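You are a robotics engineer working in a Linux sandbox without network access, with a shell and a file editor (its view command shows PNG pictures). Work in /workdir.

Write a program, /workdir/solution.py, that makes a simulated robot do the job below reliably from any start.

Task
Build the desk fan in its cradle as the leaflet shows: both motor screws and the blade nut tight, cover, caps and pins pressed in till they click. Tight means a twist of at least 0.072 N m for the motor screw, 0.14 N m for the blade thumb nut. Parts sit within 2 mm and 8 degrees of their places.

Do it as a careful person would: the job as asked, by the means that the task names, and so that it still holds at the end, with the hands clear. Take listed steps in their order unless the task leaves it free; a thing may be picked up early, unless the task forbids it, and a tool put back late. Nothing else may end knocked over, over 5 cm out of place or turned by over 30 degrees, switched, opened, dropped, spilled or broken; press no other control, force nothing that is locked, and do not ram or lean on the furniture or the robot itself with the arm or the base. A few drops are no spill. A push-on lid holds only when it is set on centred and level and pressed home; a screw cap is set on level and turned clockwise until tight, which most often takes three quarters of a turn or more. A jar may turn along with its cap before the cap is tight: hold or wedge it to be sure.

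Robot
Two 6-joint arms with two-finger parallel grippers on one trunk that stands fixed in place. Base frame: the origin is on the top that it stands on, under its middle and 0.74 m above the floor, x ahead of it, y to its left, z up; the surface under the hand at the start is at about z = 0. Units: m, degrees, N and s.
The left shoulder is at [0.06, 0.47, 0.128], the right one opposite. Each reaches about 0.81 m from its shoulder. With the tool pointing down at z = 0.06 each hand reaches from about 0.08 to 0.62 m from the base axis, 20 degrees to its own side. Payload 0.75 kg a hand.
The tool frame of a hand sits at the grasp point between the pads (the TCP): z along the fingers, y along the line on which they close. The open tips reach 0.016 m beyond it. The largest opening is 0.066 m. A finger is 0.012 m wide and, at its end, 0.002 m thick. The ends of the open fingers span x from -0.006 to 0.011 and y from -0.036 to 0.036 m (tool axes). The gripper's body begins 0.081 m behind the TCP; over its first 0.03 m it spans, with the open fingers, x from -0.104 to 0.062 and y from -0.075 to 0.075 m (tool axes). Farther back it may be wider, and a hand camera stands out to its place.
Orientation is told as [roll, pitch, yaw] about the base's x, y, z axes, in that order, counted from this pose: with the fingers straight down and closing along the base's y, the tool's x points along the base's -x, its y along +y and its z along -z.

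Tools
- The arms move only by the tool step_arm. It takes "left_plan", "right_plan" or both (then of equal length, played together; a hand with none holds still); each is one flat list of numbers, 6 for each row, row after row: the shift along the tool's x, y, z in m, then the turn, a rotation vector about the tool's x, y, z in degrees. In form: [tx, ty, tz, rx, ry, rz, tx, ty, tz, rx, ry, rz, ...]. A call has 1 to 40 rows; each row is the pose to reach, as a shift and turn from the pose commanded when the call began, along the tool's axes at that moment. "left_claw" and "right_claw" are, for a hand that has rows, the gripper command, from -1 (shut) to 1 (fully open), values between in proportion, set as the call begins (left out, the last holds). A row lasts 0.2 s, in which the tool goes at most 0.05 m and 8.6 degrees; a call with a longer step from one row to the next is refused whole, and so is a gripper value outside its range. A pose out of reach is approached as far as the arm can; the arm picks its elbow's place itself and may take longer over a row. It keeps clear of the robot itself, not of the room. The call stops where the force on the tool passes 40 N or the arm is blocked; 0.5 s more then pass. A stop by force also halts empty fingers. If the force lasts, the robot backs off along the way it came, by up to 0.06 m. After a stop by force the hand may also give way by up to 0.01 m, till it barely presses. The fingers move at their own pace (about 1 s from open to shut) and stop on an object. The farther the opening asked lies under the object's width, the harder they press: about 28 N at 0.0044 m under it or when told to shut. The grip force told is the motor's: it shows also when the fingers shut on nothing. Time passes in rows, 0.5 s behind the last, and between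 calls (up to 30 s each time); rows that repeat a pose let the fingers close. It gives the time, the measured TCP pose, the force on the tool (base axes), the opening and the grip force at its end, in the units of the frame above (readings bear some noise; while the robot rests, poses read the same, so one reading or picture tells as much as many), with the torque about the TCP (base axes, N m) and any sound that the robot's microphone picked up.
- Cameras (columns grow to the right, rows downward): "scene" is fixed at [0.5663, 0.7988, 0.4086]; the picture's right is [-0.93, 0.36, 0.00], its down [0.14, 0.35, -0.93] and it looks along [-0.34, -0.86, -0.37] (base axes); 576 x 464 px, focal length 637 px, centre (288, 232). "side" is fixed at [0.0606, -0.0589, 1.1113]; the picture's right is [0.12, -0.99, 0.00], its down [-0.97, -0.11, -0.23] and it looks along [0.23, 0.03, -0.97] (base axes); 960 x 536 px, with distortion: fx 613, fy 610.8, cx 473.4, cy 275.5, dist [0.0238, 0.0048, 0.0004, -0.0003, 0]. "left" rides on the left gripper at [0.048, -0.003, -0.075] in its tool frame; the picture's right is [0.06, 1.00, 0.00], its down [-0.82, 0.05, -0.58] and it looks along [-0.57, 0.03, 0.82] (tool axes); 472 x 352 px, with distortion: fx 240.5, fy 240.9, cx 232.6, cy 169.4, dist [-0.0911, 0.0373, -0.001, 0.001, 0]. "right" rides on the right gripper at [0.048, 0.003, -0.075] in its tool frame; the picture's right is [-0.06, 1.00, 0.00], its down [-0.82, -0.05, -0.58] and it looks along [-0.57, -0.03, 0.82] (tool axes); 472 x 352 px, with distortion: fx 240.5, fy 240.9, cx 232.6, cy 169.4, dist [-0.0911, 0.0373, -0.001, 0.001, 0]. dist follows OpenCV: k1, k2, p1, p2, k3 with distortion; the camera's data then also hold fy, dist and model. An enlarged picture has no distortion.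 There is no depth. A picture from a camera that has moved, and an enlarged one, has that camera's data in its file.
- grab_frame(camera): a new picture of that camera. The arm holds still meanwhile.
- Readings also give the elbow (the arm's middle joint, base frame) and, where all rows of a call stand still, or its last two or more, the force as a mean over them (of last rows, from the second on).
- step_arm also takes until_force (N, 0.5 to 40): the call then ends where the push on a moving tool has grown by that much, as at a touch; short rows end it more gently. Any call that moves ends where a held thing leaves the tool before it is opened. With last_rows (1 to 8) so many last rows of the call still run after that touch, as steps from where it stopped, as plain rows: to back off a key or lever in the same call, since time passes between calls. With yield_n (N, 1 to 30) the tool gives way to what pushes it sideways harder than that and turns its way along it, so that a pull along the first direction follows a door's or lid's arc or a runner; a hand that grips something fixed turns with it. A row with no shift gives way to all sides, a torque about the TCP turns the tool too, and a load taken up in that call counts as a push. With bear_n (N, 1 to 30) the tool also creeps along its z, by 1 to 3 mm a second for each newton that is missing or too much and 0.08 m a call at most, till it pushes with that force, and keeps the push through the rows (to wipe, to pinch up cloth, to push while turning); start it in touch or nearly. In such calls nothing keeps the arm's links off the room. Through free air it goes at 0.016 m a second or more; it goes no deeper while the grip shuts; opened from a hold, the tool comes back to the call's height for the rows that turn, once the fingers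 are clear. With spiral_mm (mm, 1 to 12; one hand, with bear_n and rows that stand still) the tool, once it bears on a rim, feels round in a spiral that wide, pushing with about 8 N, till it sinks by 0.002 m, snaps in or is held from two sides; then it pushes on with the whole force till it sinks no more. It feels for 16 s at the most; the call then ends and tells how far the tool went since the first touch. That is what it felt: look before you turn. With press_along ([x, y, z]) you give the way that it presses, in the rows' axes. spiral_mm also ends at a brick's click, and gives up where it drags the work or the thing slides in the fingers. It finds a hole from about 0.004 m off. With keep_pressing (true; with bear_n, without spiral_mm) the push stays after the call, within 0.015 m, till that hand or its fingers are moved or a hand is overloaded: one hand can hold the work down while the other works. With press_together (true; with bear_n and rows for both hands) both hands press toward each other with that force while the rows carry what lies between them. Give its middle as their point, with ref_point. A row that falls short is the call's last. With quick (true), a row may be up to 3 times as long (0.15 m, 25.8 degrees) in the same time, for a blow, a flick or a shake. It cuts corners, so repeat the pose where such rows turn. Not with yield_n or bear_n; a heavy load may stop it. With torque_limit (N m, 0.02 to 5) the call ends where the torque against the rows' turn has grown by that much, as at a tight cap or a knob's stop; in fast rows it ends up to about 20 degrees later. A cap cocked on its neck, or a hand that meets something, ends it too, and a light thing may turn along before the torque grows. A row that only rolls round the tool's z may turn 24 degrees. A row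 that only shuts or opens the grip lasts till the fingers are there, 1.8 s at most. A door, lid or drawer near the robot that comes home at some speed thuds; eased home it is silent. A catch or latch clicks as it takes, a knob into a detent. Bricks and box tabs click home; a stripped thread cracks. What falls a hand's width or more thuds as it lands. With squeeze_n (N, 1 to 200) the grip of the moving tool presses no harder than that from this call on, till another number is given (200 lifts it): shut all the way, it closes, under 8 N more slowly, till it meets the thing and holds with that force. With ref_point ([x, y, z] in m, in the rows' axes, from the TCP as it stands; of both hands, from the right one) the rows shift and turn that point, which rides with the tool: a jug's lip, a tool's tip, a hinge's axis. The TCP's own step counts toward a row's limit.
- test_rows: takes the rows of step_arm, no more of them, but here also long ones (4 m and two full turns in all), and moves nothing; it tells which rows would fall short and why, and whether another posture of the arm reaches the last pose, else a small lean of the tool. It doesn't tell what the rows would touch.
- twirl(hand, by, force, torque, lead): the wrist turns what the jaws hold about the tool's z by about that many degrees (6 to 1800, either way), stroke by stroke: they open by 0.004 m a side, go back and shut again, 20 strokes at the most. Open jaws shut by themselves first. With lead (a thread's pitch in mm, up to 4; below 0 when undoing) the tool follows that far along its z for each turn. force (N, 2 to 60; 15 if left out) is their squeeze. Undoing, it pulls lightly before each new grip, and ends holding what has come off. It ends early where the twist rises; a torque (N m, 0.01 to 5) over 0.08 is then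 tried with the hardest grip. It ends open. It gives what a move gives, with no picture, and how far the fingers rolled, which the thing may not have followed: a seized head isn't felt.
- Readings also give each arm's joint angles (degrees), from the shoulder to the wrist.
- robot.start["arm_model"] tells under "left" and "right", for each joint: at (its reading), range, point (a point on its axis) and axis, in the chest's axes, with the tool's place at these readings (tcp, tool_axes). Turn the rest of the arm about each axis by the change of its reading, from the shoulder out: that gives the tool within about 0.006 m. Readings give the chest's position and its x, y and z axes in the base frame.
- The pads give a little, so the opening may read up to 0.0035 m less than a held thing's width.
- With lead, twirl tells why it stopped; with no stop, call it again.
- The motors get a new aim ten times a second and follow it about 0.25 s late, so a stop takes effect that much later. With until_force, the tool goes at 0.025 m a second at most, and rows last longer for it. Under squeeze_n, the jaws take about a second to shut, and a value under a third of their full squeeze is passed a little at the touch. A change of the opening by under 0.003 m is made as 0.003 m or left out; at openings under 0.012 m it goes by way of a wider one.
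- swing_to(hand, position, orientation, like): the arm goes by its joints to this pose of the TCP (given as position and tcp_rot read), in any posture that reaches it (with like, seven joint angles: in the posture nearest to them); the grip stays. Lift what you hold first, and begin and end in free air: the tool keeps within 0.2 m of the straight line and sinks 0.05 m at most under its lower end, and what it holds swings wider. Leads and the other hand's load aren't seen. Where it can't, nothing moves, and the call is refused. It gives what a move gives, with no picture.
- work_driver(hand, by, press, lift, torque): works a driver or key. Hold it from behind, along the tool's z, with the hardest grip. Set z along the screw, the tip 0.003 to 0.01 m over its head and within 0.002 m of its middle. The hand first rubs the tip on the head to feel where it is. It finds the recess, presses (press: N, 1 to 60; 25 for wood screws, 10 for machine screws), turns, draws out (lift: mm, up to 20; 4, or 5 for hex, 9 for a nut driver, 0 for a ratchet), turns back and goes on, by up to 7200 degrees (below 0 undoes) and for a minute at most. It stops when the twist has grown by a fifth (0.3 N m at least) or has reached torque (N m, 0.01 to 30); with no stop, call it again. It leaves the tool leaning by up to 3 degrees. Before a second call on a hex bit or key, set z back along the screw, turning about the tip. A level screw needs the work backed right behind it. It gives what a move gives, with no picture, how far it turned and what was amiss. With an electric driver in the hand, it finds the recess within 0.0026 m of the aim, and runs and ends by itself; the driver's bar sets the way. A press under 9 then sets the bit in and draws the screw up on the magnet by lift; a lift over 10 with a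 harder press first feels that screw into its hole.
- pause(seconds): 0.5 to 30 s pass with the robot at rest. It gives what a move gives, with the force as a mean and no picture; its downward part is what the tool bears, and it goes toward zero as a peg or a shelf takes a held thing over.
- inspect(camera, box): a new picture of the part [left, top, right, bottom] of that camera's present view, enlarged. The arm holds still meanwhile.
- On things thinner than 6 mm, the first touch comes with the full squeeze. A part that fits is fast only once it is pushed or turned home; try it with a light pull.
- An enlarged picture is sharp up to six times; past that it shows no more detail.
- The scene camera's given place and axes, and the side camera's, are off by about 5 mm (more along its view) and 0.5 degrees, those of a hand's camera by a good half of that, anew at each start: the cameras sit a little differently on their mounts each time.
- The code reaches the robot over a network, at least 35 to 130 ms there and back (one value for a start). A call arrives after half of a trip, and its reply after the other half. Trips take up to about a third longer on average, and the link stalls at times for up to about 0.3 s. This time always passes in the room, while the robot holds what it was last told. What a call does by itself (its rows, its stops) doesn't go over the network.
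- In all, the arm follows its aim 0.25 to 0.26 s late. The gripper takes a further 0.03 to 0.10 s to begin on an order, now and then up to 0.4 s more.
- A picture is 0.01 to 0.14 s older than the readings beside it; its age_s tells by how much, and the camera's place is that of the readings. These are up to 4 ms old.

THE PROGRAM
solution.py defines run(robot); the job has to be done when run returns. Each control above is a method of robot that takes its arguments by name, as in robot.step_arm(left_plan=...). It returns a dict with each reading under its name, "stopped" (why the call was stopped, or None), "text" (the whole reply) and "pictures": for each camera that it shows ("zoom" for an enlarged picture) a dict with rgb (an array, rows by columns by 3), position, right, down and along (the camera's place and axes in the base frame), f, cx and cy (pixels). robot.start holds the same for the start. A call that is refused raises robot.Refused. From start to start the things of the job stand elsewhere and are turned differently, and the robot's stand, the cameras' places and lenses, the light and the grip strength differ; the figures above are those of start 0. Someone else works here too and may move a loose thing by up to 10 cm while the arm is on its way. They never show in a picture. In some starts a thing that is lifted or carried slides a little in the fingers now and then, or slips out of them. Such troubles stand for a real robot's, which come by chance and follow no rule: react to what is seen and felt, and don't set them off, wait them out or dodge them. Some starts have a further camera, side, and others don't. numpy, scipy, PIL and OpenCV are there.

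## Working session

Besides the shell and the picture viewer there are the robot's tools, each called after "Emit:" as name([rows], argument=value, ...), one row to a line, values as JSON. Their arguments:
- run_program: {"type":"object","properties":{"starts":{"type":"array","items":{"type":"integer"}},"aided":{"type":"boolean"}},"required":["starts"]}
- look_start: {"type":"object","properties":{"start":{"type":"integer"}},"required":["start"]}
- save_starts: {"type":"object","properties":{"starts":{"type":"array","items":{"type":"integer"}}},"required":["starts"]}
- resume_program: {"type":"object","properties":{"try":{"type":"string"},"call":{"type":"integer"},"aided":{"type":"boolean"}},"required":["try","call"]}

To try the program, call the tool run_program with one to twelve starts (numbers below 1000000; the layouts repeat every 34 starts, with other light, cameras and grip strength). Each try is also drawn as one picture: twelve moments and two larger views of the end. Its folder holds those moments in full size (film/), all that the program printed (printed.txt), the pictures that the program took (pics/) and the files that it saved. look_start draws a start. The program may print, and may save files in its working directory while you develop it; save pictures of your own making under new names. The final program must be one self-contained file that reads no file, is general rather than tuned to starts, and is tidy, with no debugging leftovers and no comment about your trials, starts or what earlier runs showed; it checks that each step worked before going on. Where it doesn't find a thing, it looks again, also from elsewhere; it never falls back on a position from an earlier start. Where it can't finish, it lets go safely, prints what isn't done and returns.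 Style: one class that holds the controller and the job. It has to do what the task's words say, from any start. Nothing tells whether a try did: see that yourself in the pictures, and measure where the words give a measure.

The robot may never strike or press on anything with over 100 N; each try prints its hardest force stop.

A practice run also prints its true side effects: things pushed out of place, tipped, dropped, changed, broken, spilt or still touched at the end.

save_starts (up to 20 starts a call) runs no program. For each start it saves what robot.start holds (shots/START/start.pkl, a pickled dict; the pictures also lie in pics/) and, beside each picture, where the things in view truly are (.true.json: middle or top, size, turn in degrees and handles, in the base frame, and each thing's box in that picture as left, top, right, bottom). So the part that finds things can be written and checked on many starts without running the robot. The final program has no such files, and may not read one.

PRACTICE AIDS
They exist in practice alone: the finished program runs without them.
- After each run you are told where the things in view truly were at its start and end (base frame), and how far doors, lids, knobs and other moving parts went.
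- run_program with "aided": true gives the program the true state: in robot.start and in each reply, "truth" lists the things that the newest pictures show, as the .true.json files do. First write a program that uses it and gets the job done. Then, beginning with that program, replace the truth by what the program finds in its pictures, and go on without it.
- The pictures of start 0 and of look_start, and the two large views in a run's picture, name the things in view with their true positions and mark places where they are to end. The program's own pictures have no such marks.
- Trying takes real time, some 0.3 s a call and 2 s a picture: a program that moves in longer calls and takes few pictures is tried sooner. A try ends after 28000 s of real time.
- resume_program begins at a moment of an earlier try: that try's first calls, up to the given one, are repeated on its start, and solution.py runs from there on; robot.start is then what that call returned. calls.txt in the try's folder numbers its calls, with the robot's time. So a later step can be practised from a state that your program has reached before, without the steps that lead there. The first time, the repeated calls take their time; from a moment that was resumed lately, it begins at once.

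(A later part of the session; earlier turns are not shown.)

```bash
cd /workdir; dev/lq 076_start22 70
```

```text
[907 1661s 1105r] examine [   9. -110.] ([0, np.float64(47.0), np.float64(24.0)], 35) like 0.38 -> None
[916 1705s 1120r] examine [  -1. -163.] ([0],) like 0.92 -> battery [  -0.59 -162.83   18.  ] tilt 0 yaw 131 ERR [0.4 0.2 0. ]
[916 1705s 1121r] >> set_aside battery 6
[916 1705s 1121r] >> pick battery 6 right rough lean 0 at [  -0.59 -162.83    0.  ]
[934 1734s 1130r] lower 0.3 off [-0.91  0.58  0.34 -0.09  0.08  0.31] xy [-0.05 -1.08]
[937 1738s 1131r] >> pick battery 6 right  lean 0 at [-170.   60.    0.]
[948 1754s 1136r] >> insert battery [ -28.17  -71.46   46.02    0.13    0.37 -179.8 ]
[951 1761s 1139r] locate housing 1 True share 0.63 ex 0.34 n 160 moved [-0.68 -1.27  0.45 -0.54  0.2   0.3 ] ERR [-0.  -0.3 -0.1]
[966 1777s 1145r] lower -0.7 off [ 2.05  0.3  -0.68  0.29 -0.28  0.07] xy [-2.05 -0.32]
[972 1782s 1148r] ===== speed board
[972 1782s 1149r] >> pick speed board 7 right  lean 0 at [-143.52  -51.07    0.28]
[975 1787s 1150r] locate speed board 7 False share 0.05 ex 0.03 n 13 moved [-0.63 -0.02  0.45 -0.04 -0.02 -3.15] ERR [ 2.5 54.9  0
[975 1787s 1150r] TROUBLE the speed board isn't where it was
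[975 1787s 1150r] >> recover
[975 1787s 1150r] >> find speed board 7
[978 1791s 1152r] locate speed board 7 False share 0.07 ex 0.04 n 18 moved [-0.23 -0.24 -0.28  2.56  0.24  2.18] ERR [ 2.5 54.9  0
[980 1793s 1153r] locate speed board 7 False share 0.05 ex 0.03 n 13 moved [-0.06 -0.32 -0.14  1.3  -0.68 -1.64] ERR [ 2.5 54.9  0
[984 1801s 1160r] examine [-144.  -51.] ([0], 12) like 0.06 -> None
[993 1816s 1173r] examine [-145. -107.] ([0],) like 0.87 -> speed board [-145.39 -106.96   14.8 ] tilt 0 yaw 123 ERR [ 0.6 -1.   0
[993 1816s 1174r] >> pick speed board 7 right  lean 0 at [-145.39 -106.96    0.  ]
[1003 1831s 1179r] >> insert speed board [ 38.03 -72.87  51.07  -0.12  -0.33   0.07]
[1021 1857s 1190r] lower 0.1 off [ 0.51 -0.41  0.12  0.06 -0.18 -0.25] xy [ 0.51 -0.41]
[1027 1863s 1192r] ===== battery cover
[1031 1872s 1196r] >> pick battery cover 3 right  lean 0 at [  59.87 -413.39    0.77]
[1042 1890s 1201r] >> insert battery cover [ -0.08 -70.94  49.75  -0.13  -0.36  -0.07]
[1051 1914s 1211r] lower 0.1 off [-1.32  0.57  0.07 -0.14  0.34  0.03] xy [-1.32  0.58]
[1066 1939s 1221r] press [2.0, 1.7, 1.6, 1.6, 0.7, 0.6, 0.7]
[1068 1942s 1223r] thumb battery cover 3 True
[1069 1943s 1223r] ===== speed wheel cap
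[1069 1943s 1223r] >> set_aside speed wheel cap 10
[1069 1943s 1225r] >> pick speed wheel cap 10 right rough lean 30 at [-149.06 -498.     -0.15]
[1084 1975s 1238r] lower -0.3 off [-0.96 -0.02 -0.33  0.33  0.16 -0.83] xy [ 0.5  -0.82]
[1087 1980s 1240r] >> pick speed wheel cap 10 right  lean 0 at [-140.   45.    0.]
[1097 1991s 1244r] >> insert speed wheel cap [ 37.79 -72.43  70.5    0.14  -0.39 -80.07]
[1115 2024s 1260r] lower -0.9 off [ 2.04 -0.42 -0.93 -0.01 -0.25 -0.12] xy [-0.06 -2.1 ]
[1119 2029s 1262r] ===== front guard
[1122 2034s 1265r] >> pick front guard 2 right  lean 0 at [ -77.41 -245.75   -0.28]
[1132 2046s 1269r] >> insert front guard [ 0.37 28.67 49.07 -0.24 -0.15 90.1 ]
[1144 2066s 1282r] lower 7.3 off [-0.14 -0.03  7.31  0.06 -0.2  -0.04] xy [-0.   -0.13]
[1154 2078s 1290r] lower 0.3 off [-0.01  0.58  0.32  0.12 -0.27  0.15] xy [-0.58 -0.01]
[1159 2082s 1294r] locate housing 1 False share 0.00 ex 0.00 n 0 moved [ 0.  -0.   0.1  0.   0.   0. ] ERR [ 0.5 -0.3 -0.4]
[1160 2084s 1294r] ===== push pins
[1160 2084s 1295r] >> set_aside push pin 13
[1160 2084s 1302r] >> pick push pin 13 right rough lean 10 at [ 237.64 -284.97    2.22]
[1179 2133s 1318r] lower -0.2 off [-0.31 -0.17  0.77 -0.11 -0.06 -0.01] xy [-0.62 -0.54]
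[1182 2137s 1320r] >> find push pin 13
[1187 2151s 1329r] examine [-138.   30.] ([0], 12) like 0.74 -> push pin [-138.36   29.77    5.  ] tilt 80 yaw -150 ERR [-0.4 -1.2
[1187 2151s 1330r] >> pick push pin 13 right  lean 30 at [-124.75   37.72    2.22]
[1201 2182s 1340r] settle 1.41
[1204 2184s 1342r] >> insert push pin [ 58.66 -29.43  53.38   0.06  -0.25 -49.9 ]
[1213 2205s 1354r] lower -1.1 off [ 0.73 -1.04 -1.1   0.33 -1.24  0.85] xy [-0.33 -1.23]
[1231 2232s 1366r] press [0.9, 0.5, -0.3, -2.2, -7.6, -7.8, -7.8]
[1233 2235s 1368r] thumb push pin 13 True
[1233 2235s 1369r] >> pick push pin 14 right  lean 20 at [ 184.83 -407.78    5.05]
[1246 2250s 1373r] >> insert push pin [-57.74 -29.63  52.87   0.15  -0.24 -89.9 ]
[1259 2273s 1386r] lower 0.6 off [ 0.04 -0.47  0.56  0.92 -0.15  0.54] xy [-0.48 -0.04]
[1272 2295s 1398r] press [1.4, 0.7, -0.4, -4.9, -7.0, -7.2, -7.2]
[1274 2298s 1399r] thumb push pin 14 True
[1274 2298s 1400r] >> set_aside push pin 15
[1274 2298s 1401r] >> pick push pin 15 left rough lean 30 at [-86.26  64.41  32.  ]
[1282 2315s 1406r] TEXT left hand out of reach, approached as far as the arm can: row 6 (row 6: joint 6 at its end (1 is at the sh
[1282 2315s 1406r] TROUBLE the left arm didn't follow
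[1282 2315s 1406r] >> recover
[1285 2318s 1409r] TROUBLE out of the left arm's reach
[1285 2318s 1409r] >> recover
[1287 2320s 1411r] TROUBLE out of the left arm's reach
[1287 2320s 1411r] >> recover
[1289 2322s 1414r] TROUBLE out of the left arm's reach
[1289 2322s 1414r] >> recover
[1291 2324s 1417r] TROUBLE out of the left arm's reach
```

```bash
cd /workdir; dev/lq 076_start20 90
```

```text
[910 1560s 1020r] check_load speed board w 0.0149 share 0.53 ex 0.40 n 83 moved [ 0.2   0.18  3.22  0.87 -0.28 -1.29] ERR [-0.3 -0
[913 1563s 1022r] check_load speed board w 0.0149 share 0.64 ex 0.50 n 99 moved [ 0.03 -1.27  1.34  0.26  0.95  1.06] ERR [-0.2 -0
[926 1576s 1028r] lower 6.6 off [ 1.18  0.74  6.59  0.33 -0.34  0.17] xy [1.17 0.72]
[936 1585s 1032r] lower 6.6 off [ 1.41  1.75  6.64  0.72 -0.57 -0.01] xy [1.43 1.74]
[943 1592s 1036r] lower 2.4 off [-0.17  0.14  2.36 -0.01 -0.47  0.21] xy [-0.16  0.13]
[949 1598s 1038r] ===== battery cover
[952 1603s 1041r] >> pick battery cover 3 right  lean 0 at [  12.57 -358.65    0.26]
[962 1615s 1044r] >> insert battery cover [  0.92 -71.17  49.48  -0.02   0.19   0.14]
[966 1624s 1048r] DROPPED battery cover [ 11.63 -83.68  96.34] truth [('battery cover', [34.0, -138.0, 24.0], 4.0, 146)]
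[967 1626s 1048r] TROUBLE test drop of battery cover
[967 1626s 1048r] >> recover
[967 1626s 1048r] >> find battery cover 3
[972 1633s 1098r] examine [ 11. -83.] ([0, np.float64(54.0), np.float64(64.0), np.float64(24.0), np.float64(11.0)], 35) like 0.54 
[981 1683s 1126r] examine [  33. -141.] ([0],) like 0.64 -> battery cover [  31.95 -141.06   26.42] tilt 29 yaw 4 ERR [-2.  -4.5 -
[981 1683s 1126r] >> set_aside battery cover 3
[981 1683s 1140r] plan_shove 23.6 right 0 [100.14 -86.16   7.35] [ 100.14 -125.16    7.35] lean 0
[981 1683s 1140r] >> shove battery cover 3
[989 1715s 1146r] >> find battery cover 3
[992 1719s 1149r] locate battery cover 3 False share 0.39 ex 0.26 n 144 moved [ 0.12  1.75 -0.91  7.97 -0.14  0.57] ERR [ -0.  -20
[994 1722s 1150r] locate battery cover 3 False share 0.31 ex 0.18 n 115 moved [-0.66 -0.55  0.99 -3.34 -3.73 -1.83] ERR [ -0.  -20
[998 1730s 1160r] examine [  32. -156.] ([np.float64(19.0), 0], 12) like 0.48 -> None
[1007 1756s 1186r] examine [  36. -137.] ([0],) like 0.77 -> battery cover [  31.68 -138.1    18.23] tilt 27 yaw -179 ERR [-0.2 -2
[1007 1756s 1186r] >> set_aside battery cover 3
[1007 1756s 1187r] >> pick battery cover 3 right rough lean 28 at [  32.25 -143.71    7.07]
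[1024 1792s 1199r] lower -4.1 off [-4.15 -0.38 -4.14  0.04  0.93  0.04] xy [ 2.4 -3.4]
[1030 1801s 1203r] >> pick battery cover 3 right  lean 10 at [-185.  150.    0.]
[1042 1816s 1208r] settle 1.11
[1045 1820s 1209r] >> insert battery cover [  0.56 -71.08  49.3   -0.03   0.27   0.12]
[1050 1833s 1215r] check_load battery cover w 0.0557 share 0.69 ex 0.62 n 123 moved [ 1.49 -0.31 -0.11 -0.58 -0.28  0.01] ERR [ 0.
[1061 1844s 1223r] settle 1.42
[1062 1846s 1224r] lower 16.7 off [ 0.68  2.28 16.75  0.66 -0.47 -0.01] xy [0.76 2.29]
[1069 1854s 1230r] TROUBLE something holds the right arm back
[1069 1854s 1230r] >> recover
[1074 1868s 1238r] check_load battery cover w 0.0542 share 0.52 ex 0.41 n 75 moved [ 1.78 -0.46  2.3  -0.94  4.86 -1.59] ERR [  5.
[1076 1872s 1239r] lower -8.9 off [-6.84  0.1  -7.88  0.39  0.8  -0.32] xy [ 2.99 -4.61]
[1079 1876s 1240r] >> find battery cover 3
[1087 1892s 1246r] >> pick battery cover 3 right  lean 0 at [-174.39  142.6    -5.48]
[1103 1915s 1253r] settle 1.02
[1106 1918s 1254r] >> insert battery cover [  0.43 -71.22  49.51  -0.3   -0.12  -0.06]
[1124 1954s 1273r] lower 16.8 off [-0.29  1.54 16.8   0.28 -0.19  0.33] xy [-0.32  1.63]
[1138 1968s 1282r] settle 1.34
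[1139 1969s 1283r] lower 15.2 off [-0.91  1.48 15.23  0.42 -0.24  0.24] xy [-0.94  1.56]
[1153 1984s 1294r] settle 2.91
[1156 1989s 1297r] lower -7.0 off [ 1.58 -4.62 -7.06 -1.07 -0.24  0.76] xy [ 1.59 -4.66]
[1163 2008s 1311r] TROUBLE stopped in row 4 (right hand): the force on the tool passed its limit at 40 N (the readings are from af
[1163 2008s 1311r] >> recover
[1163 2008s 1311r] >> find battery cover 3
[1167 2013s 1315r] locate battery cover 3 True share 0.52 ex 0.44 n 117 moved [ 0.2   0.03 -1.37 -0.32  1.08  0.21] ERR [-36.2  13
[1171 2024s 1318r] locate housing 1 False share 0.42 ex 0.23 n 90 moved [-0.23 -0.01 -0.06  0.02  0.17  0.08] ERR [-0.5 -0.8 -0.4]
[1171 2024s 1318r] >> pick battery cover 3 right  lean 1 at [  5.63 -70.2   48.14]
[1174 2026s 1319r] locate battery cover 3 False share 0.44 ex 0.36 n 90 moved [ 0.37  0.41  0.88 -0.01 -0.09 -0.25] ERR [-36.2  13
[1174 2026s 1319r] TROUBLE the battery cover isn't where it was
[1174 2026s 1319r] >> recover
[1174 2026s 1319r] >> find battery cover 3
[1176 2028s 1321r] locate battery cover 3 True share 0.55 ex 0.45 n 149 moved [ 0.62  0.33  0.74  0.08 -0.25 -0.14] ERR [-36.6  14
[1180 2038s 1324r] locate housing 1 False share 0.45 ex 0.27 n 92 moved [-0.44 -0.12  0.77  0.2  -0.2   0.48] ERR [-0.5 -0.8 -0.4]
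[1180 2038s 1324r] >> pick battery cover 3 right  lean 1 at [  5.26 -69.86  48.87]
[1183 2040s 1325r] locate battery cover 3 False share 0.33 ex 0.25 n 65 moved [ 2.34  0.43 -3.23  0.   -0.3  -0.05] ERR [-36.6  14
[1183 2040s 1325r] TROUBLE the battery cover isn't where it was
[1183 2040s 1325r] >> recover
[1183 2040s 1325r] >> find battery cover 3
[1185 2042s 1328r] locate battery cover 3 True share 0.54 ex 0.47 n 146 moved [-0.51  0.73  0.45  0.47  0.09 -0.02] ERR [-37.1  14
[1188 2046s 1330r] locate housing 1 True share 0.52 ex 0.35 n 163 moved [ 0.38 -0.11 -0.34 -0.06 -0.08 -0.07] ERR [-0.1 -0.9 -0.8]
[1188 2046s 1330r] >> pick battery cover 3 right  lean 1 at [  4.76 -69.13  49.32]
[1191 2049s 1331r] locate battery cover 3 False share 0.44 ex 0.32 n 104 moved [ 2.88  0.18 -4.61  0.04 -0.59 -0.08] ERR [-37.1  1
[1191 2049s 1331r] TROUBLE the battery cover isn't where it was
[1191 2049s 1331r] Traceback (most recent call last):
  File "/workdir/dev/run.py", line 88, in run
    try: fn(robot)
  File "solution.py", line 6, in run
    job(robot, limit=9)
  File "/workdir/dev/run.py", line 162, in job
    log('=====',name); step()
  File "fan", line 2153, in <lambda>
    "battery cover": lambda: put(the(COVER), the(HOUSING), [(0, -70.5, 41)], 13, 2.4, top=19),
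  File "fan", line 2013, in put
    self.persist(thing, self.fit_in, thing, *arguments, **options)
  File "fan", line 1893, in persist
    return step(*arguments, **options)
  File "fan", line 1995, in fit_in
    arm, place = self.mount(thing, guide, spots, entry, proud)
  File "fan", line 1964, in mount
    way = self.fetch(thing, seats, fan + ["plate", "brackets"])
  File "fan", line 1833, in fetch
    self.pick(way.arm, thing, way.grasp)
  File "/workdir/dev/run.py", line 148, in g
    log('>>',name,*show(s,*a,**k)); return f(s,*a,**k)
  File "fan", line 1673, in pick
    raise Trouble(f"the {part.name} isn't where it was")
run.Trouble: the battery cover isn't where it was
```

```bash
cd /workdir/runs; grep -h "STOPPED" */log.txt | sed 's/^\[[^]]*\] //' | sed 's/row [0-9]*/row N/; s/[0-9.]* N/X N/' | cut -c1-150 | sort | uniq -c | sort -rn | head; echo; grep -i "TROUBLE.*\(slip\|left the\|held\|lost\|empty\)" */log.txt | cut -c1-200
```

```text
     23 STOPPED step_arm stopped in rowX N (left hand): the torque grew by the amount asked; the commanded pose is now the measured one
      6 STOPPED step_arm stopped in rowX N (left hand): the held thing left the tool; the commanded pose is now the measured one
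      5 STOPPED step_arm stopped in rowX N (right hand): the torque grew by the amount asked; the commanded pose is now the measured one
      4 STOPPED step_arm stopped in rowX N (right hand): the held thing left the tool; the commanded pose is now the measured one
      3 STOPPED twirl the arm has no room for the strokes
      3 STOPPED step_arm stopped in rowX N (right hand): the force on the tool passed its limit at 42 N (the readings are from after the stop); the commanded 
      1 STOPPED step_arm stopped in rowX N (right hand): the force on the tool passed its limit at 49 N (the readings are from after the stop); the commanded 
      1 STOPPED step_arm stopped in rowX N (right hand): the force on the tool passed its limit at 40 N (the readings are from after the stop); the commanded 

022_start5/log.txt:run.Trouble: stopped in row 2 (right hand): the held thing left the tool; the commanded pose is now the measured one
036_start5/log.txt:    raise Trouble(f"the {part.name} isn't held well")
036_start5/log.txt:run.Trouble: the rotor isn't held well
039_start5/log.txt:run.Trouble: stopped in row 3 (left hand): the held thing left the tool; the commanded pose is now the measured one
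040_start5/log.txt:    raise Trouble(f"the {part.name} isn't held well")
040_start5/log.txt:run.Trouble: the battery cover isn't held well
045_start5/log.txt:    raise Trouble(f"the {part.name} isn't held well")
045_start5/log.txt:run.Trouble: the battery cover isn't held well
054_start5/log.txt:    raise Trouble(f"the {part.name} isn't held well")
054_start5/log.txt:run.Trouble: the push pin isn't held well
061_start5/log.txt:[1622 2182s 1162r] TROUBLE stopped in row 6 (left hand): the held thing left the tool; the commanded pose is now the measured one
064_start12/log.txt:[610 916s 776r] TROUBLE stopped in row 10 (right hand): the held thing left the tool; the commanded pose is now the measured one
065_start1/log.txt:[843 1203s 782r] TROUBLE stopped in row 5 (right hand): the held thing left the tool; the commanded pose is now the measured one
065_start6/log.txt:[347 621s 476r] TROUBLE stopped in row 6 (left hand): the held thing left the tool; the commanded pose is now the measured one
069_start11/log.txt:[436 857s 539r] TROUBLE stopped in row 3 (left hand): the held thing left the tool; the commanded pose is now the measured one
069_start13/log.txt:[380 717s 454r] TROUBLE stopped in row 4 (left hand): the held thing left the tool; the commanded pose is now the measured one
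069_start13/log.txt:[400 743s 463r] TROUBLE stopped in row 6 (left hand): the held thing left the tool; the commanded pose is now the measured one
069_start13/log.txt:[797 1316s 751r] TROUBLE stopped in row 20 (right hand): the held thing left the tool; the commanded pose is now the measured one
```

```bash
cd /workdir/runs; for d in 022_start5 039_start5 061_start5 064_start12 065_start1 065_start6 069_start11 069_start13; do echo == $d; grep -B5 -A0 "STOPPED.*left the tool" $d/log.txt | grep -v "settle\|locate" | cut -c1-140; done; echo; grep -c ">> pick" 06[3-9]*/log.txt 07*/log.txt | tr '\n' ' '
```

```text
== 022_start5
[408 609s 69r] 0 [ 0.55 -1.05 -1.05] 0.008 0.33 0.10 116 |
[413 614s 74r] 1 [-1.07 -3.15 -1.11] 0.008 0.45 0.11 38 |
[418 619s 78r] 2 [-1.41 -3.   -0.93] 0.008 0.34 0.06 -41 |
[441 633s 93r] 3 [-1.86 -2.48 -1.2 ] 0.008 0.55 0.12 -47 | 0.54 0.04 -55 | 0.34 0.11 -64 | 0.44 0.17 -71 | 0.61 0.13 -78 | 0.45 0.12 -86 | 0
[464 646s 104r] 4 [-2.51 -2.55 -0.93] 0.0076 0.19 0.08 -99 | 0.35 0.04 -100 | 0.55 0.12 -100 | 0.81 0.16 -101 | 0.48 0.09 -103 | 0.81 0.21 -
[472 654s 109r] STOPPED step_arm stopped in row 2 (right hand): the held thing left the tool; the commanded pose is now the measured one
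== 039_start5
[425 630s 85r] 14 41.8 trail 3.58 [-0.02, -0.19, 0.44]
[427 632s 87r] 15 51.7 trail 1.91 [-0.03, 0.04, 0.1] [([0.317, -0.017, 0.055], 81.0, 0)] [([0.317, -0.045, 0.032], 0.0, 0)]
[428 634s 88r] 16 59.1 trail 2.45 [-0.04, 0.01, 0.23]
[430 635s 90r] 17 67.5 trail 2.04 [-0.11, -0.06, 0.12] [([0.317, -0.017, 0.055], 81.0, 0)] [([0.317, -0.045, 0.032], 0.0, 0)]
[431 637s 91r] 18 75.7 trail 1.91 [0.13, -0.01, 0.12]
[432 639s 92r] STOPPED step_arm stopped in row 3 (left hand): the held thing left the tool; the commanded pose is now the measured one
== 061_start5
[1612 2162s 1157r] >> pick push pin 14 left rough lean 0 at [-52.75 108.24  23.64]
[1622 2182s 1162r] STOPPED step_arm stopped in row 6 (left hand): the held thing left the tool; the commanded pose is now the measured one
== 064_start12
[609 912s 774r] check_load battery w 0.0362 share 1.00 n 127 moved [-0.    0.17  0.29  0.    0.02 -0.04] ERR [ 0.8 -0.5  0.6]
[609 912s 774r] >> insert battery [ -30.12  -71.42   45.95   -0.03    0.39 -179.82]
[610 916s 776r] STOPPED step_arm stopped in row 10 (right hand): the held thing left the tool; the commanded pose is now the measured one
== 065_start1
[834 1191s 777r] >> pick front guard 2 right  lean 0 at [-107.88 -242.51   -0.07]
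[843 1203s 782r] STOPPED step_arm stopped in row 5 (right hand): the held thing left the tool; the commanded pose is now the measured one
== 065_start6
[346 618s 475r] check_load motor w 0.027 share 0.93 ex 0.77 n 261 moved [-0.16  0.2  -0.28 -0.09  0.01  0.17] ERR [ 0.6 -1.7  1. ]
[346 618s 475r] >> insert motor [ 0.48 29.18 11.    0.    0.   -0.03]
[347 621s 476r] STOPPED step_arm stopped in row 6 (left hand): the held thing left the tool; the commanded pose is now the measured one
== 069_start11
[428 840s 528r] >> insert motor [ 0.06 29.73 11.    0.    0.    0.18]
[431 853s 535r] check_load motor w 0.0265 share 0.87 ex 0.69 n 243 moved [ 0.29  0.37 -3.57  0.09 -0.17 -0.13] ERR [1.  0.5 0.4]
[434 855s 537r] check_load motor w 0.0265 share 0.87 ex 0.70 n 242 moved [ 0.15  0.29 -3.71 -0.03  0.04 -0.15] ERR [ 1.3  0.4 -0.1]
[436 857s 539r] STOPPED step_arm stopped in row 3 (left hand): the held thing left the tool; the commanded pose is now the measured one
== 069_start13
[379 715s 453r] check_load housing w 0.0335 share 0.81 ex 0.48 n 342 moved [ 0.52 -0.34 -0.32  0.07 -0.71  0.12] ERR [ 0.5 -0.9 -0.2]
[379 715s 453r] >> insert housing [0. 0. 8. 0. 0. 0.]
[380 717s 454r] STOPPED step_arm stopped in row 4 (left hand): the held thing left the tool; the commanded pose is now the measured one
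--
[388 728s 458r] >> pick housing 1 left  lean 0 at [-87.35 253.14   0.53]
[400 743s 463r] STOPPED step_arm stopped in row 6 (left hand): the held thing left the tool; the commanded pose is now the measured one
--
[796 1310s 749r] check_load battery w 0.0363 share 0.94 ex 0.78 n 134 moved [ 1.14  0.22 -0.28 -0.18 -0.01  0.24] ERR [-1.4 -1.5 -0.6]
[796 1310s 749r] >> insert battery [ -28.68  -71.99   46.15   -0.03    0.47 -179.93]
[797 1316s 751r] STOPPED step_arm stopped in row 20 (right hand): the held thing left the tool; the commanded pose is now the measured one

063_start10/log.txt:16 063_start21/log.txt:5 063_start7/log.txt:20 064_start0/log.txt:7 064_start12/log.txt:23 064_start18/log.txt:0 064_start2/log.txt:0 064_start21/log.txt:23 064_start23/log.txt:19 065_start1/log.txt:24 065_start18/log.txt:18 065_start2/log.txt:22 065_start3/log.txt:22 065_start4/log.txt:19 065_start6/log.txt:3 066_start6/log.txt:0 067_start6/log.txt:3 069_start11/log.txt:3 069_start13/log.txt:13 069_start14/log.txt:18 069_start15/log.txt:24 069_start16/log.txt:24 069_start9/log.txt:8 070_start16/log.txt:1 071_start16/log.txt:3 072_start16/log.txt:4 073_start9/log.txt:2 074_start14/log.txt:3 075_start13/log.txt:1 076_start17/log.txt:22 076_start19/log.txt:22 076_start20/log.txt:22 076_start22/log.txt:25 076_start3/log.txt:6 076_start4/log.txt:3 
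```

```bash
cd /workdir; grep -n "^128[0-9] \|^127[5-9] " runs/076_start22/joints.txt | cut -c1-260; grep "1282 " runs/076_start22/log.txt | cut -c1-400; sed -n '1276,1284p' runs/076_start22/calls.txt | cut -c1-200; dev/lq 076_start22 400 | head -60
```

```text
649:1275 right park 9 0 64.221 18.258 85.815 0.352 76.083 63.778 50.0 -18.0 112.0 0.0 80.0 0.0 50.014 -18.743 112.095 -0.201 79.894 0.045 49.87 -19.746 111.972 -0.171 80.049 -0.163
650:1278 left pick 31 0 -49.983 -19.637 112.373 -0.274 80.409 -0.006 -79.715 11.251 111.774 29.088 34.74 126.241 -79.535 11.247 111.994 29.167 34.363 126.2 -79.698 11.115 111.834 29.25 34.391 126.087
651:1280 left pick 3 0 -79.535 11.247 111.994 29.167 34.363 126.2 -76.24 15.122 111.214 23.218 28.486 139.918 -76.134 15.065 111.296 23.074 28.715 139.977 -76.002 14.988 110.379 23.112 28.333 139.978
652:1284 left recover 1 1 -71.477 14.864 112.821 1.607 23.082 174.818 -71.477 14.864 112.821 1.607 23.082 174.818 -71.534 15.01 112.813 1.496 23.225 174.855 -71.423 14.181 112.285 1.588 23.04 174.84
653:1286 left recover 1 1 -71.873 15.012 112.832 2.064 23.129 174.374 -71.873 15.012 112.832 2.064 23.129 174.374 -71.916 15.023 112.814 2.263 23.148 174.164 -71.851 14.312 112.332 2.223 23.051 174.207
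654:1288 left recover 1 1 -72.216 15.047 112.737 2.246 23.293 174.181 -72.216 15.047 112.737 2.246 23.293 174.181 -72.285 15.04 112.758 2.767 23.227 173.376 -72.246 14.342 112.258 2.735 23.196 173.637
[1282 2315s 1406r] TEXT left hand out of reach, approached as far as the arm can: row 6 (row 6: joint 6 at its end (1 is at the shoulder); short by 0.007 m and 6.0 degrees)
[1282 2315s 1406r] TROUBLE the left arm didn't follow
[1282 2315s 1406r] >> recover
1276 2303.3 s step_arm
1277 2309.0 s step_arm
1278 2311.4 s step_arm
1279 2311.5 s inspect
1280 2313.2 s step_arm
1281 2313.3 s inspect
1282 2315.1 s step_arm
1283 2315.9 s swing_to
1284 2316.9 s step_arm
[0 0s 0r] ===== finding the cradle
[80 207s 78r] ===== finding the parts
[201 347s 283r] examine [ 252. -276.] ([0],) like 0.71 -> push pin [ 249.84 -275.      5.  ] tilt 80 yaw 39 ERR [0.8 1.  0. ]
[205 359s 295r] examine [ 169. -408.] ([0],) like 0.76 -> push pin [ 169.17 -405.57    7.47] tilt 81 yaw 172 ERR [1.2 0.4 2.5]
[211 375s 307r] examine [-52. 110.] ([0],) like 0.34 -> None
[216 386s 315r] examine [-77.  -4.] ([0],) like 0.77 -> push pin [-86.69   3.99   5.  ] tilt 80 yaw 100 ERR [ 0.3 -0.   0. ]
[220 396s 322r] examine [-75.  20.] ([0],) like 0.45 -> None
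[224 407s 332r] examine [ 111. -269.] ([0],) like 0.74 -> push pin [ 109.22 -269.22    5.  ] tilt 80 yaw 143 ERR [1.2 0.8 0. ]
[225 411s 333r] ===== clearing the cradle
[225 411s 334r] >> set_aside push pin 15
[225 411s 344r] >> pick push pin 15 right rough lean 0 at [-83.85 -11.51   2.22]
[235 430s 350r] TROUBLE something holds the right arm back
[235 430s 350r] >> recover
[239 436s 351r] >> find push pin 15
[244 443s 360r] examine [-87.   5.] ([0], 12) like 0.76 -> push pin [-85.95   3.57   5.  ] tilt 80 yaw 97 ERR [ 0.  -0.4  0. ]
[244 443s 360r] >> set_aside push pin 15
[244 443s 377r] plan_shove 29.0 right 0 [-87.19 -16.66   6.95] [-87.19   2.34   6.95] lean 0
[244 443s 377r] >> shove push pin 15
[252 476s 383r] >> find push pin 15
[257 485s 390r] examine [-86.  19.] ([0], 12) like 0.42 -> None
[269 515s 407r] examine [-81.  -6.] ([0],) like 0.77 -> push pin [-85.58   3.72   5.  ] tilt 80 yaw 97 ERR [ 0.4 -0.3  0. ]
[269 515s 408r] >> set_aside push pin 15
[269 515s 437r] plan_shove 32.0 left 0 [-86.91 -25.53   1.45] [-86.91   1.47   1.45] lean 20
[269 515s 437r] >> shove push pin 15
[279 553s 444r] >> find push pin 15
[284 565s 454r] examine [-86.  19.] ([0], 12) like 0.73 -> push pin [-86.34  14.96   5.  ] tilt 80 yaw 96 ERR [-0.3 -0.  -0. ]
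[284 565s 455r] >> set_aside push pin 15
[284 565s 461r] >> pick push pin 15 left rough lean 10 at [-84.69  -0.71   2.22]
[298 591s 467r] TROUBLE something holds the left arm back
[298 591s 467r] >> recover
[302 597s 469r] >> find push pin 15
[307 606s 478r] examine [-86.  15.] ([0], 12) like 0.76 -> push pin [-86.18  15.19   5.  ] tilt 80 yaw 96 ERR [-0.2  0.2 -0. ]
[307 606s 479r] >> set_aside push pin 15
[307 606s 500r] plan_shove 11.9 left 0 [-87.38  -7.05   1.45] [-87.38  86.95   1.45] lean 20
[307 606s 500r] >> shove push pin 15
[322 654s 508r] >> find push pin 15
[327 663s 532r] examine [-86. 105.] ([0, np.float64(24.0), np.float64(10.0)], 12) like 0.38 -> None
[337 692s 548r] examine [-77.  16.] ([0],) like 0.37 -> None
[341 704s 554r] examine [-76.  -3.] ([0],) like 0.47 -> None
[345 713s 560r] examine [-81.  41.] ([0],) like 0.39 -> None
[349 725s 567r] examine [-76. -18.] ([0],) like 0.45 -> None
[354 737s 574r] examine [ 19. 201.] ([0],) like 0.30 -> None
[358 748s 580r] examine [  6. 182.] ([0],) like 0.28 -> None
[362 759s 586r] examine [-63.  93.] ([0],) like 0.26 -> None
[366 771s 594r] examine [-44. 180.] ([np.float64(46.0)],) like 0.40 -> None
[370 780s 600r] examine [-33. 208.] ([np.float64(46.0)],) like 0.42 -> None
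[374 789s 606r] examine [ -9. 169.] ([np.float64(46.0)],) like 0.41 -> None
[378 800s 615r] examine [-73.  86.] ([np.float64(24.0)],) like 0.54 -> None
[382 810s 622r] examine [-57. 103.] ([np.float64(24.0)],) like 0.45 -> None
[386 820s 629r] examine [-47. 106.] ([np.float64(24.0)],) like 0.43 -> None
[391 834s 638r] examine [-77.  22.] ([np.float64(10.0)],) like 0.40 -> None
[417 866s 655r] examine [ 78. -93.] ([0],) like 0.36 -> None
[423 882s 664r] examine [-84.  47.] ([0],) like 0.39 -> None
[428 895s 671r] examine [-78.  19.] ([0],) like 0.40 -> None
[432 906s 677r] examine [-75.   2.] ([0],) like 0.41 -> None
[436 917s 683r] examine [-165. -109.] ([0],) like 0.36 -> None
[440 927s 689r] examine [-75. -14.] ([0],) like 0.42 -> None
[445 939s 695r] examine [-86.  64.] ([0],) like 0.80 -> push pin [-86.26  64.41  16.  ] tilt 180 yaw -45 ERR [-0.3  0.4 -0. ]
[446 944s 697r] ===== housing
[446 944s 697r] >> pick housing 1 left  lean 0 at [-66.66 255.93   0.15]
```

```bash
cd /workdir; dev/lq 076_start17 400 | grep -v "^.*lower -\?[01]\.\|press \|check_load" | tail -120 | cut -c1-125
```

```text
[880 1459s 887r] examine [ 89. -38.] ([0], 12) like 0.79 -> push pin [ 85.65 -29.82   5.  ] tilt 80 yaw -78 ERR [ 0.6 -0.8  0
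[880 1459s 887r] >> set_aside push pin 13
[880 1459s 896r] plan_shove 13.6 right 0 [87.9  -8.42  6.95] [  87.9  -110.42    6.95] lean 25
[880 1459s 896r] >> shove push pin 13
[892 1493s 904r] >> find push pin 13
[898 1506s 913r] examine [  86. -120.] ([0], 12) like 0.29 -> None
[907 1524s 928r] examine [ 132. -114.] ([0],) like 0.28 -> None
[911 1538s 939r] examine [142. -90.] ([0],) like 0.28 -> None
[914 1552s 946r] examine [ 74. -49.] ([0],) like 0.06 -> None
[919 1567s 955r] examine [146. -63.] ([0],) like 0.18 -> None
[923 1585s 965r] examine [138. -54.] ([0],) like 0.28 -> None
[927 1601s 975r] examine [ 142. -112.] ([0],) like 0.36 -> None
[931 1612s 983r] examine [  64. -108.] ([np.float64(68.0)],) like 0.29 -> None
[935 1625s 991r] examine [220. -99.] ([np.float64(68.0)],) like 0.45 -> None
[940 1643s 1002r] examine [  55. -102.] ([np.float64(24.0)],) like 0.60 -> None
[944 1656s 1009r] examine [ 73. -86.] ([np.float64(24.0)],) like 0.35 -> None
[948 1672s 1018r] examine [132. -60.] ([np.float64(24.0)],) like 0.31 -> None
[972 1699s 1034r] examine [ 132. -119.] ([0],) like 0.34 -> None
[977 1714s 1042r] examine [-14. 102.] ([0],) like 0.38 -> None
[982 1734s 1051r] examine [-80.  62.] ([0],) like 0.28 -> None
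[987 1752s 1059r] examine [  25. -115.] ([0],) like 0.34 -> None
[993 1775s 1069r] examine [   6. -112.] ([0],) like 0.27 -> None
[999 1799s 1082r] examine [148.  22.] ([0],) like 0.25 -> None
[1004 1818s 1094r] examine [ 148. -104.] ([0],) like 0.26 -> None
[1006 1826s 1100r] examine [-80. -25.] ([0],) like 0.15 -> None
[1009 1838s 1106r] examine [ 72. -25.] ([0],) like 0.18 -> None
[1014 1854s 1115r] examine [129.  28.] ([0],) like 0.25 -> None
[1018 1869s 1125r] examine [-42.  26.] ([np.float64(68.0)],) like 0.45 -> None
[1022 1881s 1133r] examine [30. -2.] ([np.float64(68.0)],) like 0.45 -> None
[1028 1904s 1144r] examine [ 224. -183.] ([np.float64(68.0)],) like 0.47 -> None
[1032 1915s 1153r] examine [  50. -108.] ([np.float64(26.0)],) like 0.38 -> None
[1037 1932s 1161r] examine [208. -15.] ([np.float64(26.0)],) like 0.47 -> None
[1043 1953s 1171r] examine [133.  19.] ([np.float64(26.0)],) like 0.30 -> None
[1048 1973s 1181r] examine [223. -22.] ([np.float64(47.0)],) like 0.48 -> None
[1052 1985s 1191r] examine [ 206. -143.] ([np.float64(47.0)],) like 0.42 -> None
[1056 1996s 1199r] examine [223. -90.] ([np.float64(47.0)],) like 0.40 -> None
[1060 2011s 1208r] examine [  84. -314.] ([np.float64(13.0)],) like 0.69 -> push pin [  89.56 -322.8     4.56] tilt 75 yaw 35
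[1064 2023s 1214r] examine [ 133. -117.] ([np.float64(13.0)],) like 0.23 -> None
[1068 2035s 1222r] examine [-75. -26.] ([np.float64(13.0)],) like 0.34 -> None
[1073 2052s 1232r] examine [-38.  30.] ([np.float64(57.0)],) like 0.44 -> None
[1077 2062s 1238r] examine [-32.  62.] ([np.float64(57.0)],) like 0.42 -> None
[1082 2073s 1245r] examine [-48. -70.] ([np.float64(57.0)],) like 0.45 -> None
[1203 2178s 1305r] examine [-78. -50.] ([0],) like 0.37 -> None
[1206 2192s 1310r] examine [-76.  51.] ([0],) like 0.50 -> None
[1208 2196s 1314r] examine [-76.  -6.] ([0],) like 0.46 -> None
[1213 2213s 1322r] examine [-76.  14.] ([0],) like 0.45 -> None
[1220 2243s 1333r] examine [ -51. -111.] ([0],) like 0.40 -> None
[1228 2276s 1347r] examine [ -38. -112.] ([0],) like 0.39 -> None
[1234 2300s 1357r] examine [139.  90.] ([0],) like 0.29 -> None
[1240 2319s 1365r] examine [ 148. -104.] ([0],) like 0.28 -> None
[1245 2335s 1372r] examine [ 188. -181.] ([0],) like 0.29 -> None
[1251 2358s 1382r] examine [148. 103.] ([0],) like 0.32 -> None
[1255 2372s 1389r] examine [118. 102.] ([0],) like 0.31 -> None
[1260 2388s 1397r] examine [ 132. -114.] ([0],) like 0.31 -> None
[1265 2402s 1403r] examine [142. 422.] ([0],) like 0.21 -> None
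[1270 2419s 1411r] examine [136. -29.] ([0],) like 0.29 -> None
[1274 2436s 1419r] examine [ 143. -112.] ([0],) like 0.24 -> None
[1279 2450s 1426r] examine [124. 112.] ([0],) like 0.24 -> None
[1284 2466s 1433r] examine [-196. -338.] ([0],) like 0.24 -> None
[1288 2482s 1442r] examine [ 124. -112.] ([0],) like 0.26 -> None
[1293 2499s 1450r] examine [134. 467.] ([0],) like 0.25 -> None
[1298 2521s 1465r] examine [147. 397.] ([0],) like 0.28 -> None
[1302 2535s 1473r] examine [44. 66.] ([np.float64(68.0)],) like 0.40 -> None
[1306 2544s 1479r] examine [78. 82.] ([np.float64(68.0)],) like 0.38 -> None
[1311 2556s 1485r] examine [-47. -70.] ([np.float64(68.0)],) like 0.36 -> None
[1315 2571s 1495r] examine [ 77. -84.] ([np.float64(25.0)],) like 0.40 -> None
[1320 2585s 1502r] examine [73. 85.] ([np.float64(25.0)],) like 0.50 -> None
[1325 2602s 1509r] examine [133. -20.] ([np.float64(25.0)],) like 0.37 -> None
[1329 2615s 1518r] examine [ 76. -86.] ([np.float64(44.0)],) like 0.48 -> None
[1333 2627s 1525r] examine [  63. -102.] ([np.float64(44.0)],) like 0.44 -> None
[1338 2642s 1532r] examine [131.  60.] ([np.float64(44.0)],) like 0.34 -> None
[1344 2661s 1542r] examine [  88. -318.] ([np.float64(11.0)],) like 0.74 -> push pin [  89.06 -322.85    5.  ] tilt 80 yaw 34
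[1348 2674s 1549r] examine [ 224. -260.] ([np.float64(11.0)],) like 0.81 -> push pin [ 219.23 -257.86    5.  ] tilt 80 yaw 16
[1352 2684s 1555r] examine [ 204. -257.] ([np.float64(11.0)],) like 0.80 -> push pin [ 219.36 -257.55    5.  ] tilt 80 yaw 16
[1356 2697s 1564r] examine [  42. -106.] ([np.float64(54.0)],) like 0.44 -> None
[1361 2714s 1574r] examine [-0. 53.] ([np.float64(78.0)],) like 0.43 -> None
[1365 2723s 1580r] examine [5. 5.] ([np.float64(78.0)],) like 0.41 -> None
[1365 2723s 1596r] TROUBLE no free way for the left arm
[1365 2723s 1596r] >> recover
[1369 2748s 1601r] >> find push pin 13
[1488 2854s 1657r] examine [-72. -49.] ([0],) like 0.06 -> None
[1491 2866s 1662r] examine [-76.  17.] ([0],) like 0.53 -> None
[1495 2874s 1668r] examine [-76.   1.] ([0],) like 0.43 -> None
[1500 2891s 1676r] examine [-77.  51.] ([0],) like 0.29 -> None
[1503 2906s 1682r] examine [-76. -10.] ([0],) like 0.31 -> None
[1507 2918s 1689r] examine [ 132. -114.] ([0],) like 0.29 -> None
[1510 2932s 1694r] examine [382. 309.] ([0],) like 0.31 -> None
[1514 2942s 1700r] examine [ 51. 505.] ([0],) like 0.13 -> None
[1518 2955s 1707r] examine [359. 310.] ([0],) like 0.30 -> None
[1522 2973s 1713r] examine [ 79. -51.] ([0],) like 0.70 -> push pin [ 86.88 -55.29  16.  ] tilt 180 yaw 174 ERR [-0.1 -0.3  0
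[1522 2973s 1713r] >> set_aside push pin 13
[1522 2973s 1714r] >> pick push pin 13 right rough lean 30 at [ 86.88 -55.29  32.  ]
[1534 2997s 1723r] settle 3.74
[1546 3029s 1735r] >> find push pin 13
[1551 3038s 1742r] examine [-141.  -77.] ([0], 12) like 0.78 -> push pin [-143.94  -80.55    5.  ] tilt 80 yaw 84 ERR [0.1 0.
[1551 3038s 1743r] >> pick push pin 13 left  lean 20 at [-145.57  -96.22    2.22]
[1567 3066s 1751r] >> insert push pin [-58.27  87.27  53.39   0.09  -0.03 160.21]
[1595 3127s 1786r] thumb push pin 13 True
[1595 3127s 1786r] >> pick push pin 14 right  lean 20 at [  76.52 -332.28    2.22]
[1609 3144s 1792r] >> insert push pin [ -57.84  -29.13   53.33   -0.06    0.06 -139.79]
[1639 3193s 1822r] thumb push pin 14 True
[1639 3193s 1822r] >> pick push pin 15 right  lean 40 at [ 234.63 -260.64    2.22]
[1653 3210s 1829r] >> insert push pin [ 58.56 -28.7   53.21  -0.02   0.07 -79.79]
[1662 3229s 1843r] lower 2.5 off [ 1.65 -0.32  2.54  0.62 -0.26  0.46] xy [-0.02 -1.68]
[1677 3254s 1860r] thumb push pin 15 True
[1677 3254s 1860r] >> pick push pin 16 left  lean 0 at [-139.81   14.88    2.22]
[1690 3270s 1865r] >> insert push pin [58.13 87.7  53.27  0.06  0.04 60.21]
[1700 3292s 1878r] lower 14.8 off [ 0.21  0.19 14.78 -0.91 -0.3  -0.26] xy [-0.04  0.27]
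[1740 3348s 1913r] thumb push pin 16 True
[1741 3349s 1913r] ===== hub cap
[1741 3349s 1914r] >> pick hub cap 8 right  lean 30 at [-193.31 -340.22   -0.19]
[1752 3364s 1918r] >> insert hub cap [  0.17  29.27  74.3    0.08   0.01 120.21]
[1757 3378s 1923r] DROPPED hub cap [-49.95  30.72 121.58] truth [('hub cap', [-50.0, 32.0, 73.0], -89.0, 0)]
[1758 3380s 1923r] TROUBLE test drop of hub cap
[1758 3380s 1923r] >> recover
[1758 3380s 1923r] >> find hub cap 8
[1764 3392s 1930r] examine [-50.  30.] ([np.float64(68.0), np.float64(8.0)], 35) like 0.71 -> hub cap [-49.45  31.83  75.5 ] 
[1764 3392s 1930r] >> pick hub cap 8 right  lean 0 at [-49.44  31.84  67.1 ]
[1778 3414s 1937r] >> insert hub cap [ 0.17 29.27 74.3   0.07  0.03 80.21]
[1809 3456s 1959r] thumb hub cap 8 True
```

```bash
cd /workdir; dev/lq 076_start20 400 | head -95 | tail -75 | cut -c1-135
```

```text
[282 562s 430r] examine [-156.  159.] ([0],) like 0.37 -> None
[287 574s 438r] examine [ 144. -112.] ([0],) like 0.23 -> None
[291 583s 443r] examine [ 133. -206.] ([0],) like 0.77 -> push pin [ 140.43 -216.46    5.  ] tilt 80 yaw 130 ERR [-0.6 -0.5  0. ]
[296 598s 453r] examine [124. 111.] ([0],) like 0.35 -> None
[297 602s 453r] ===== clearing the cradle
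[322 628s 470r] examine [ 174. -369.] ([0],) like 0.38 -> None
[326 640s 479r] examine [ 240. -344.] ([0],) like 0.28 -> None
[331 657s 489r] examine [-67.  85.] ([0],) like 0.32 -> None
[336 669s 498r] examine [ 192. -371.] ([0],) like 0.38 -> None
[340 680s 504r] examine [ 133. -109.] ([0],) like 0.22 -> None
[345 693s 511r] examine [-50. 110.] ([0],) like 0.45 -> None
[350 707s 522r] examine [ 216. -394.] ([0],) like 0.31 -> None
[354 720s 530r] examine [144.  14.] ([0],) like 0.22 -> None
[358 733s 539r] examine [ 144. -104.] ([0],) like 0.39 -> None
[362 742s 547r] examine [143. -58.] ([0],) like 0.14 -> None
[363 747s 549r] ===== housing
[363 747s 549r] >> pick housing 1 left  lean 0 at [-122.03  232.46    0.24]
[374 763s 555r] >> insert housing [0. 0. 8. 0. 0. 0.]
[391 785s 565r] lower 0.1 off [-0.38  0.2   0.06  0.02  0.01  0.  ] xy [-0.38  0.2 ]
[396 790s 567r] ===== motor
[396 790s 567r] >> pick motor 5 left  lean 0 at [120.84 330.06   0.24]
[411 808s 573r] >> insert motor [ 0.   29.3  11.    0.    0.   -0.01]
[429 837s 585r] settle 1.66
[432 840s 587r] lower 0.0 off [-0.49  0.92 -0.    0.46  0.08  0.02] xy [-0.49  0.92]
[438 846s 589r] ===== setting the motor screws
[438 846s 589r] >> pick motor screw 11 left  lean 0 at [133.05 100.    21.  ]
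[451 860s 595r] >> insert motor screw [25.75 29.36 24.09  0.    0.    0.09]
[469 879s 604r] lower -0.7 off [-0.21  0.92 -0.67  0.11  0.03 -0.01] xy [-0.21  0.92]
[474 884s 607r] >> pick motor screw 12 left  lean 10 at [133.05  60.    21.  ]
[490 901s 614r] >> insert motor screw [ -26.36   29.35   23.96    0.15   -0.04 -139.87]
[501 927s 628r] lower 2.2 off [-0.32  0.29  2.16  0.23  0.21  0.09] xy [ 0.43 -0.  ]
[507 933s 631r] ===== tightening the motor screws
[507 933s 631r] >> pick electric driver 0 left  lean 14 at [ -4.5 424.    6. ]
[524 964s 644r] press [-0.2, -0.3]
[542 989s 660r] press [-1.3, -3.2, -4.6, -6.1, -6.1]
[557 1009s 675r] press [-0.3, -1.7, -3.3, -6.0, -6.2]
[565 1022s 682r] >> insert electric driver [ -4.71 424.16   6.52   0.     0.     0.  ]
[586 1051s 695r] lower 0.1 off [-0.22  0.54  0.07  0.07  0.13  0.14] xy [-0.22  0.54]
[590 1058s 697r] ===== rotor
[595 1067s 701r] >> pick rotor 4 right  lean 0 at [ 211.19 -352.63    0.47]
[605 1082s 706r] >> insert rotor [   0.17   29.74   38.29    0.19   -0.04 -143.91]
[608 1098s 715r] check_load rotor w 0.0242 share 0.54 ex 0.39 n 126 moved [ 0.33 -0.27  3.09 -7.46 -8.4  -0.07] ERR [-1.5 -1.5 -0.
[609 1098s 716r] locate housing 1 False share 0.46 ex 0.30 n 198 moved [ 0.01 -0.37  0.09 -0.24  0.1  -0.01] ERR [-0.6 -0.4 -0.3]
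[611 1101s 719r] check_load rotor w 0.0242 share 0.64 ex 0.45 n 150 moved [-0.78  0.29  0.08  1.22  0.61  5.04] ERR [-1.6 -1.3  0.
[612 1101s 719r] locate housing 1 True share 0.51 ex 0.31 n 198 moved [ 0.03 -0.14  0.17 -0.3   0.25  0.13] ERR [-0.4 -0.5 -0.3]
[626 1116s 726r] lower -0.0 off [ 0.97 -0.22 -0.05 -0.13 -0.05  0.13] xy [-0.91 -0.4 ]
[632 1122s 729r] ===== blade nut
[632 1122s 729r] >> set_aside blade nut 9
[632 1122s 730r] >> pick blade nut 9 left rough lean 10 at [161.85  51.22   0.53]
[641 1139s 734r] TROUBLE something holds the left arm back
[641 1139s 734r] >> recover
[645 1144s 736r] >> find blade nut 9
[648 1148s 737r] >> set_aside blade nut 9
[648 1148s 738r] >> pick blade nut 9 left rough lean 13 at [162.61  51.16   1.79]
[657 1163s 742r] TROUBLE something holds the left arm back
[657 1163s 742r] >> recover
[661 1168s 743r] >> find blade nut 9
[664 1175s 745r] >> set_aside blade nut 9
[664 1175s 746r] >> pick blade nut 9 left rough lean 15 at [162.99  51.6    2.83]
[667 1182s 748r] locate blade nut 9 True share 0.64 ex 0.36 n 91 moved [-0.83  1.75 -1.02  0.19  0.02 -0.07] ERR [-1.2 -1.4  1.6]
[669 1184s 748r] locate blade nut 9 True share 0.57 ex 0.33 n 81 moved [-0.09  0.47 -1.84  0.16  0.15  1.3 ] ERR [-1.5 -1.4  0.9]
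[673 1188s 749r] TROUBLE something holds the left arm back
[673 1188s 749r] >> recover
[676 1192s 751r] TROUBLE out of the left arm's reach
[676 1192s 751r] >> find blade nut 9
[679 1198s 753r] >> set_aside blade nut 9
[679 1198s 753r] >> pick blade nut 9 left rough lean 11 at [162.96  51.93   3.21]
[682 1207s 756r] locate blade nut 9 True share 0.66 ex 0.27 n 93 moved [ 2.2   0.38 -0.81  0.37  0.06  1.15] ERR [-1.1  1.1  2.3]
[684 1209s 757r] locate blade nut 9 True share 0.56 ex 0.26 n 77 moved [ 0.15  0.31 -1.73  0.32 -0.06  0.24] ERR [-1.3  1.2  1.4]
[693 1218s 760r] check_load blade nut w 0.024 share 0.66 ex 0.37 n 74 moved [-1.76  1.35 -0.87  3.81  0.99 -1.23] ERR [-1.2  1.3 -
[695 1226s 765r] check_load blade nut w 0.024 share 0.58 ex 0.43 n 64 moved [-1.19 -0.38  1.65 -1.97  1.55  0.81] ERR [-0.2  0.8 -
[697 1230s 766r] lower -0.8 off [ 1.32  0.31 -0.84 -0.26 -0.27 -0.23] xy [0.39 1.29]
[700 1234s 768r] >> pick blade nut 9 left  lean 0 at [-140.   45.    0.]
[714 1252s 774r] check_load blade nut w 0.024 share 0.66 ex 0.50 n 75 moved [ 0.72 -0.48 -0.25  0.14 -1.09  0.07] ERR [-0.1 -0.2 -
[714 1252s 774r] >> insert blade nut [ 0.06 28.67 52.97 -0.13  0.11 82.58]
```

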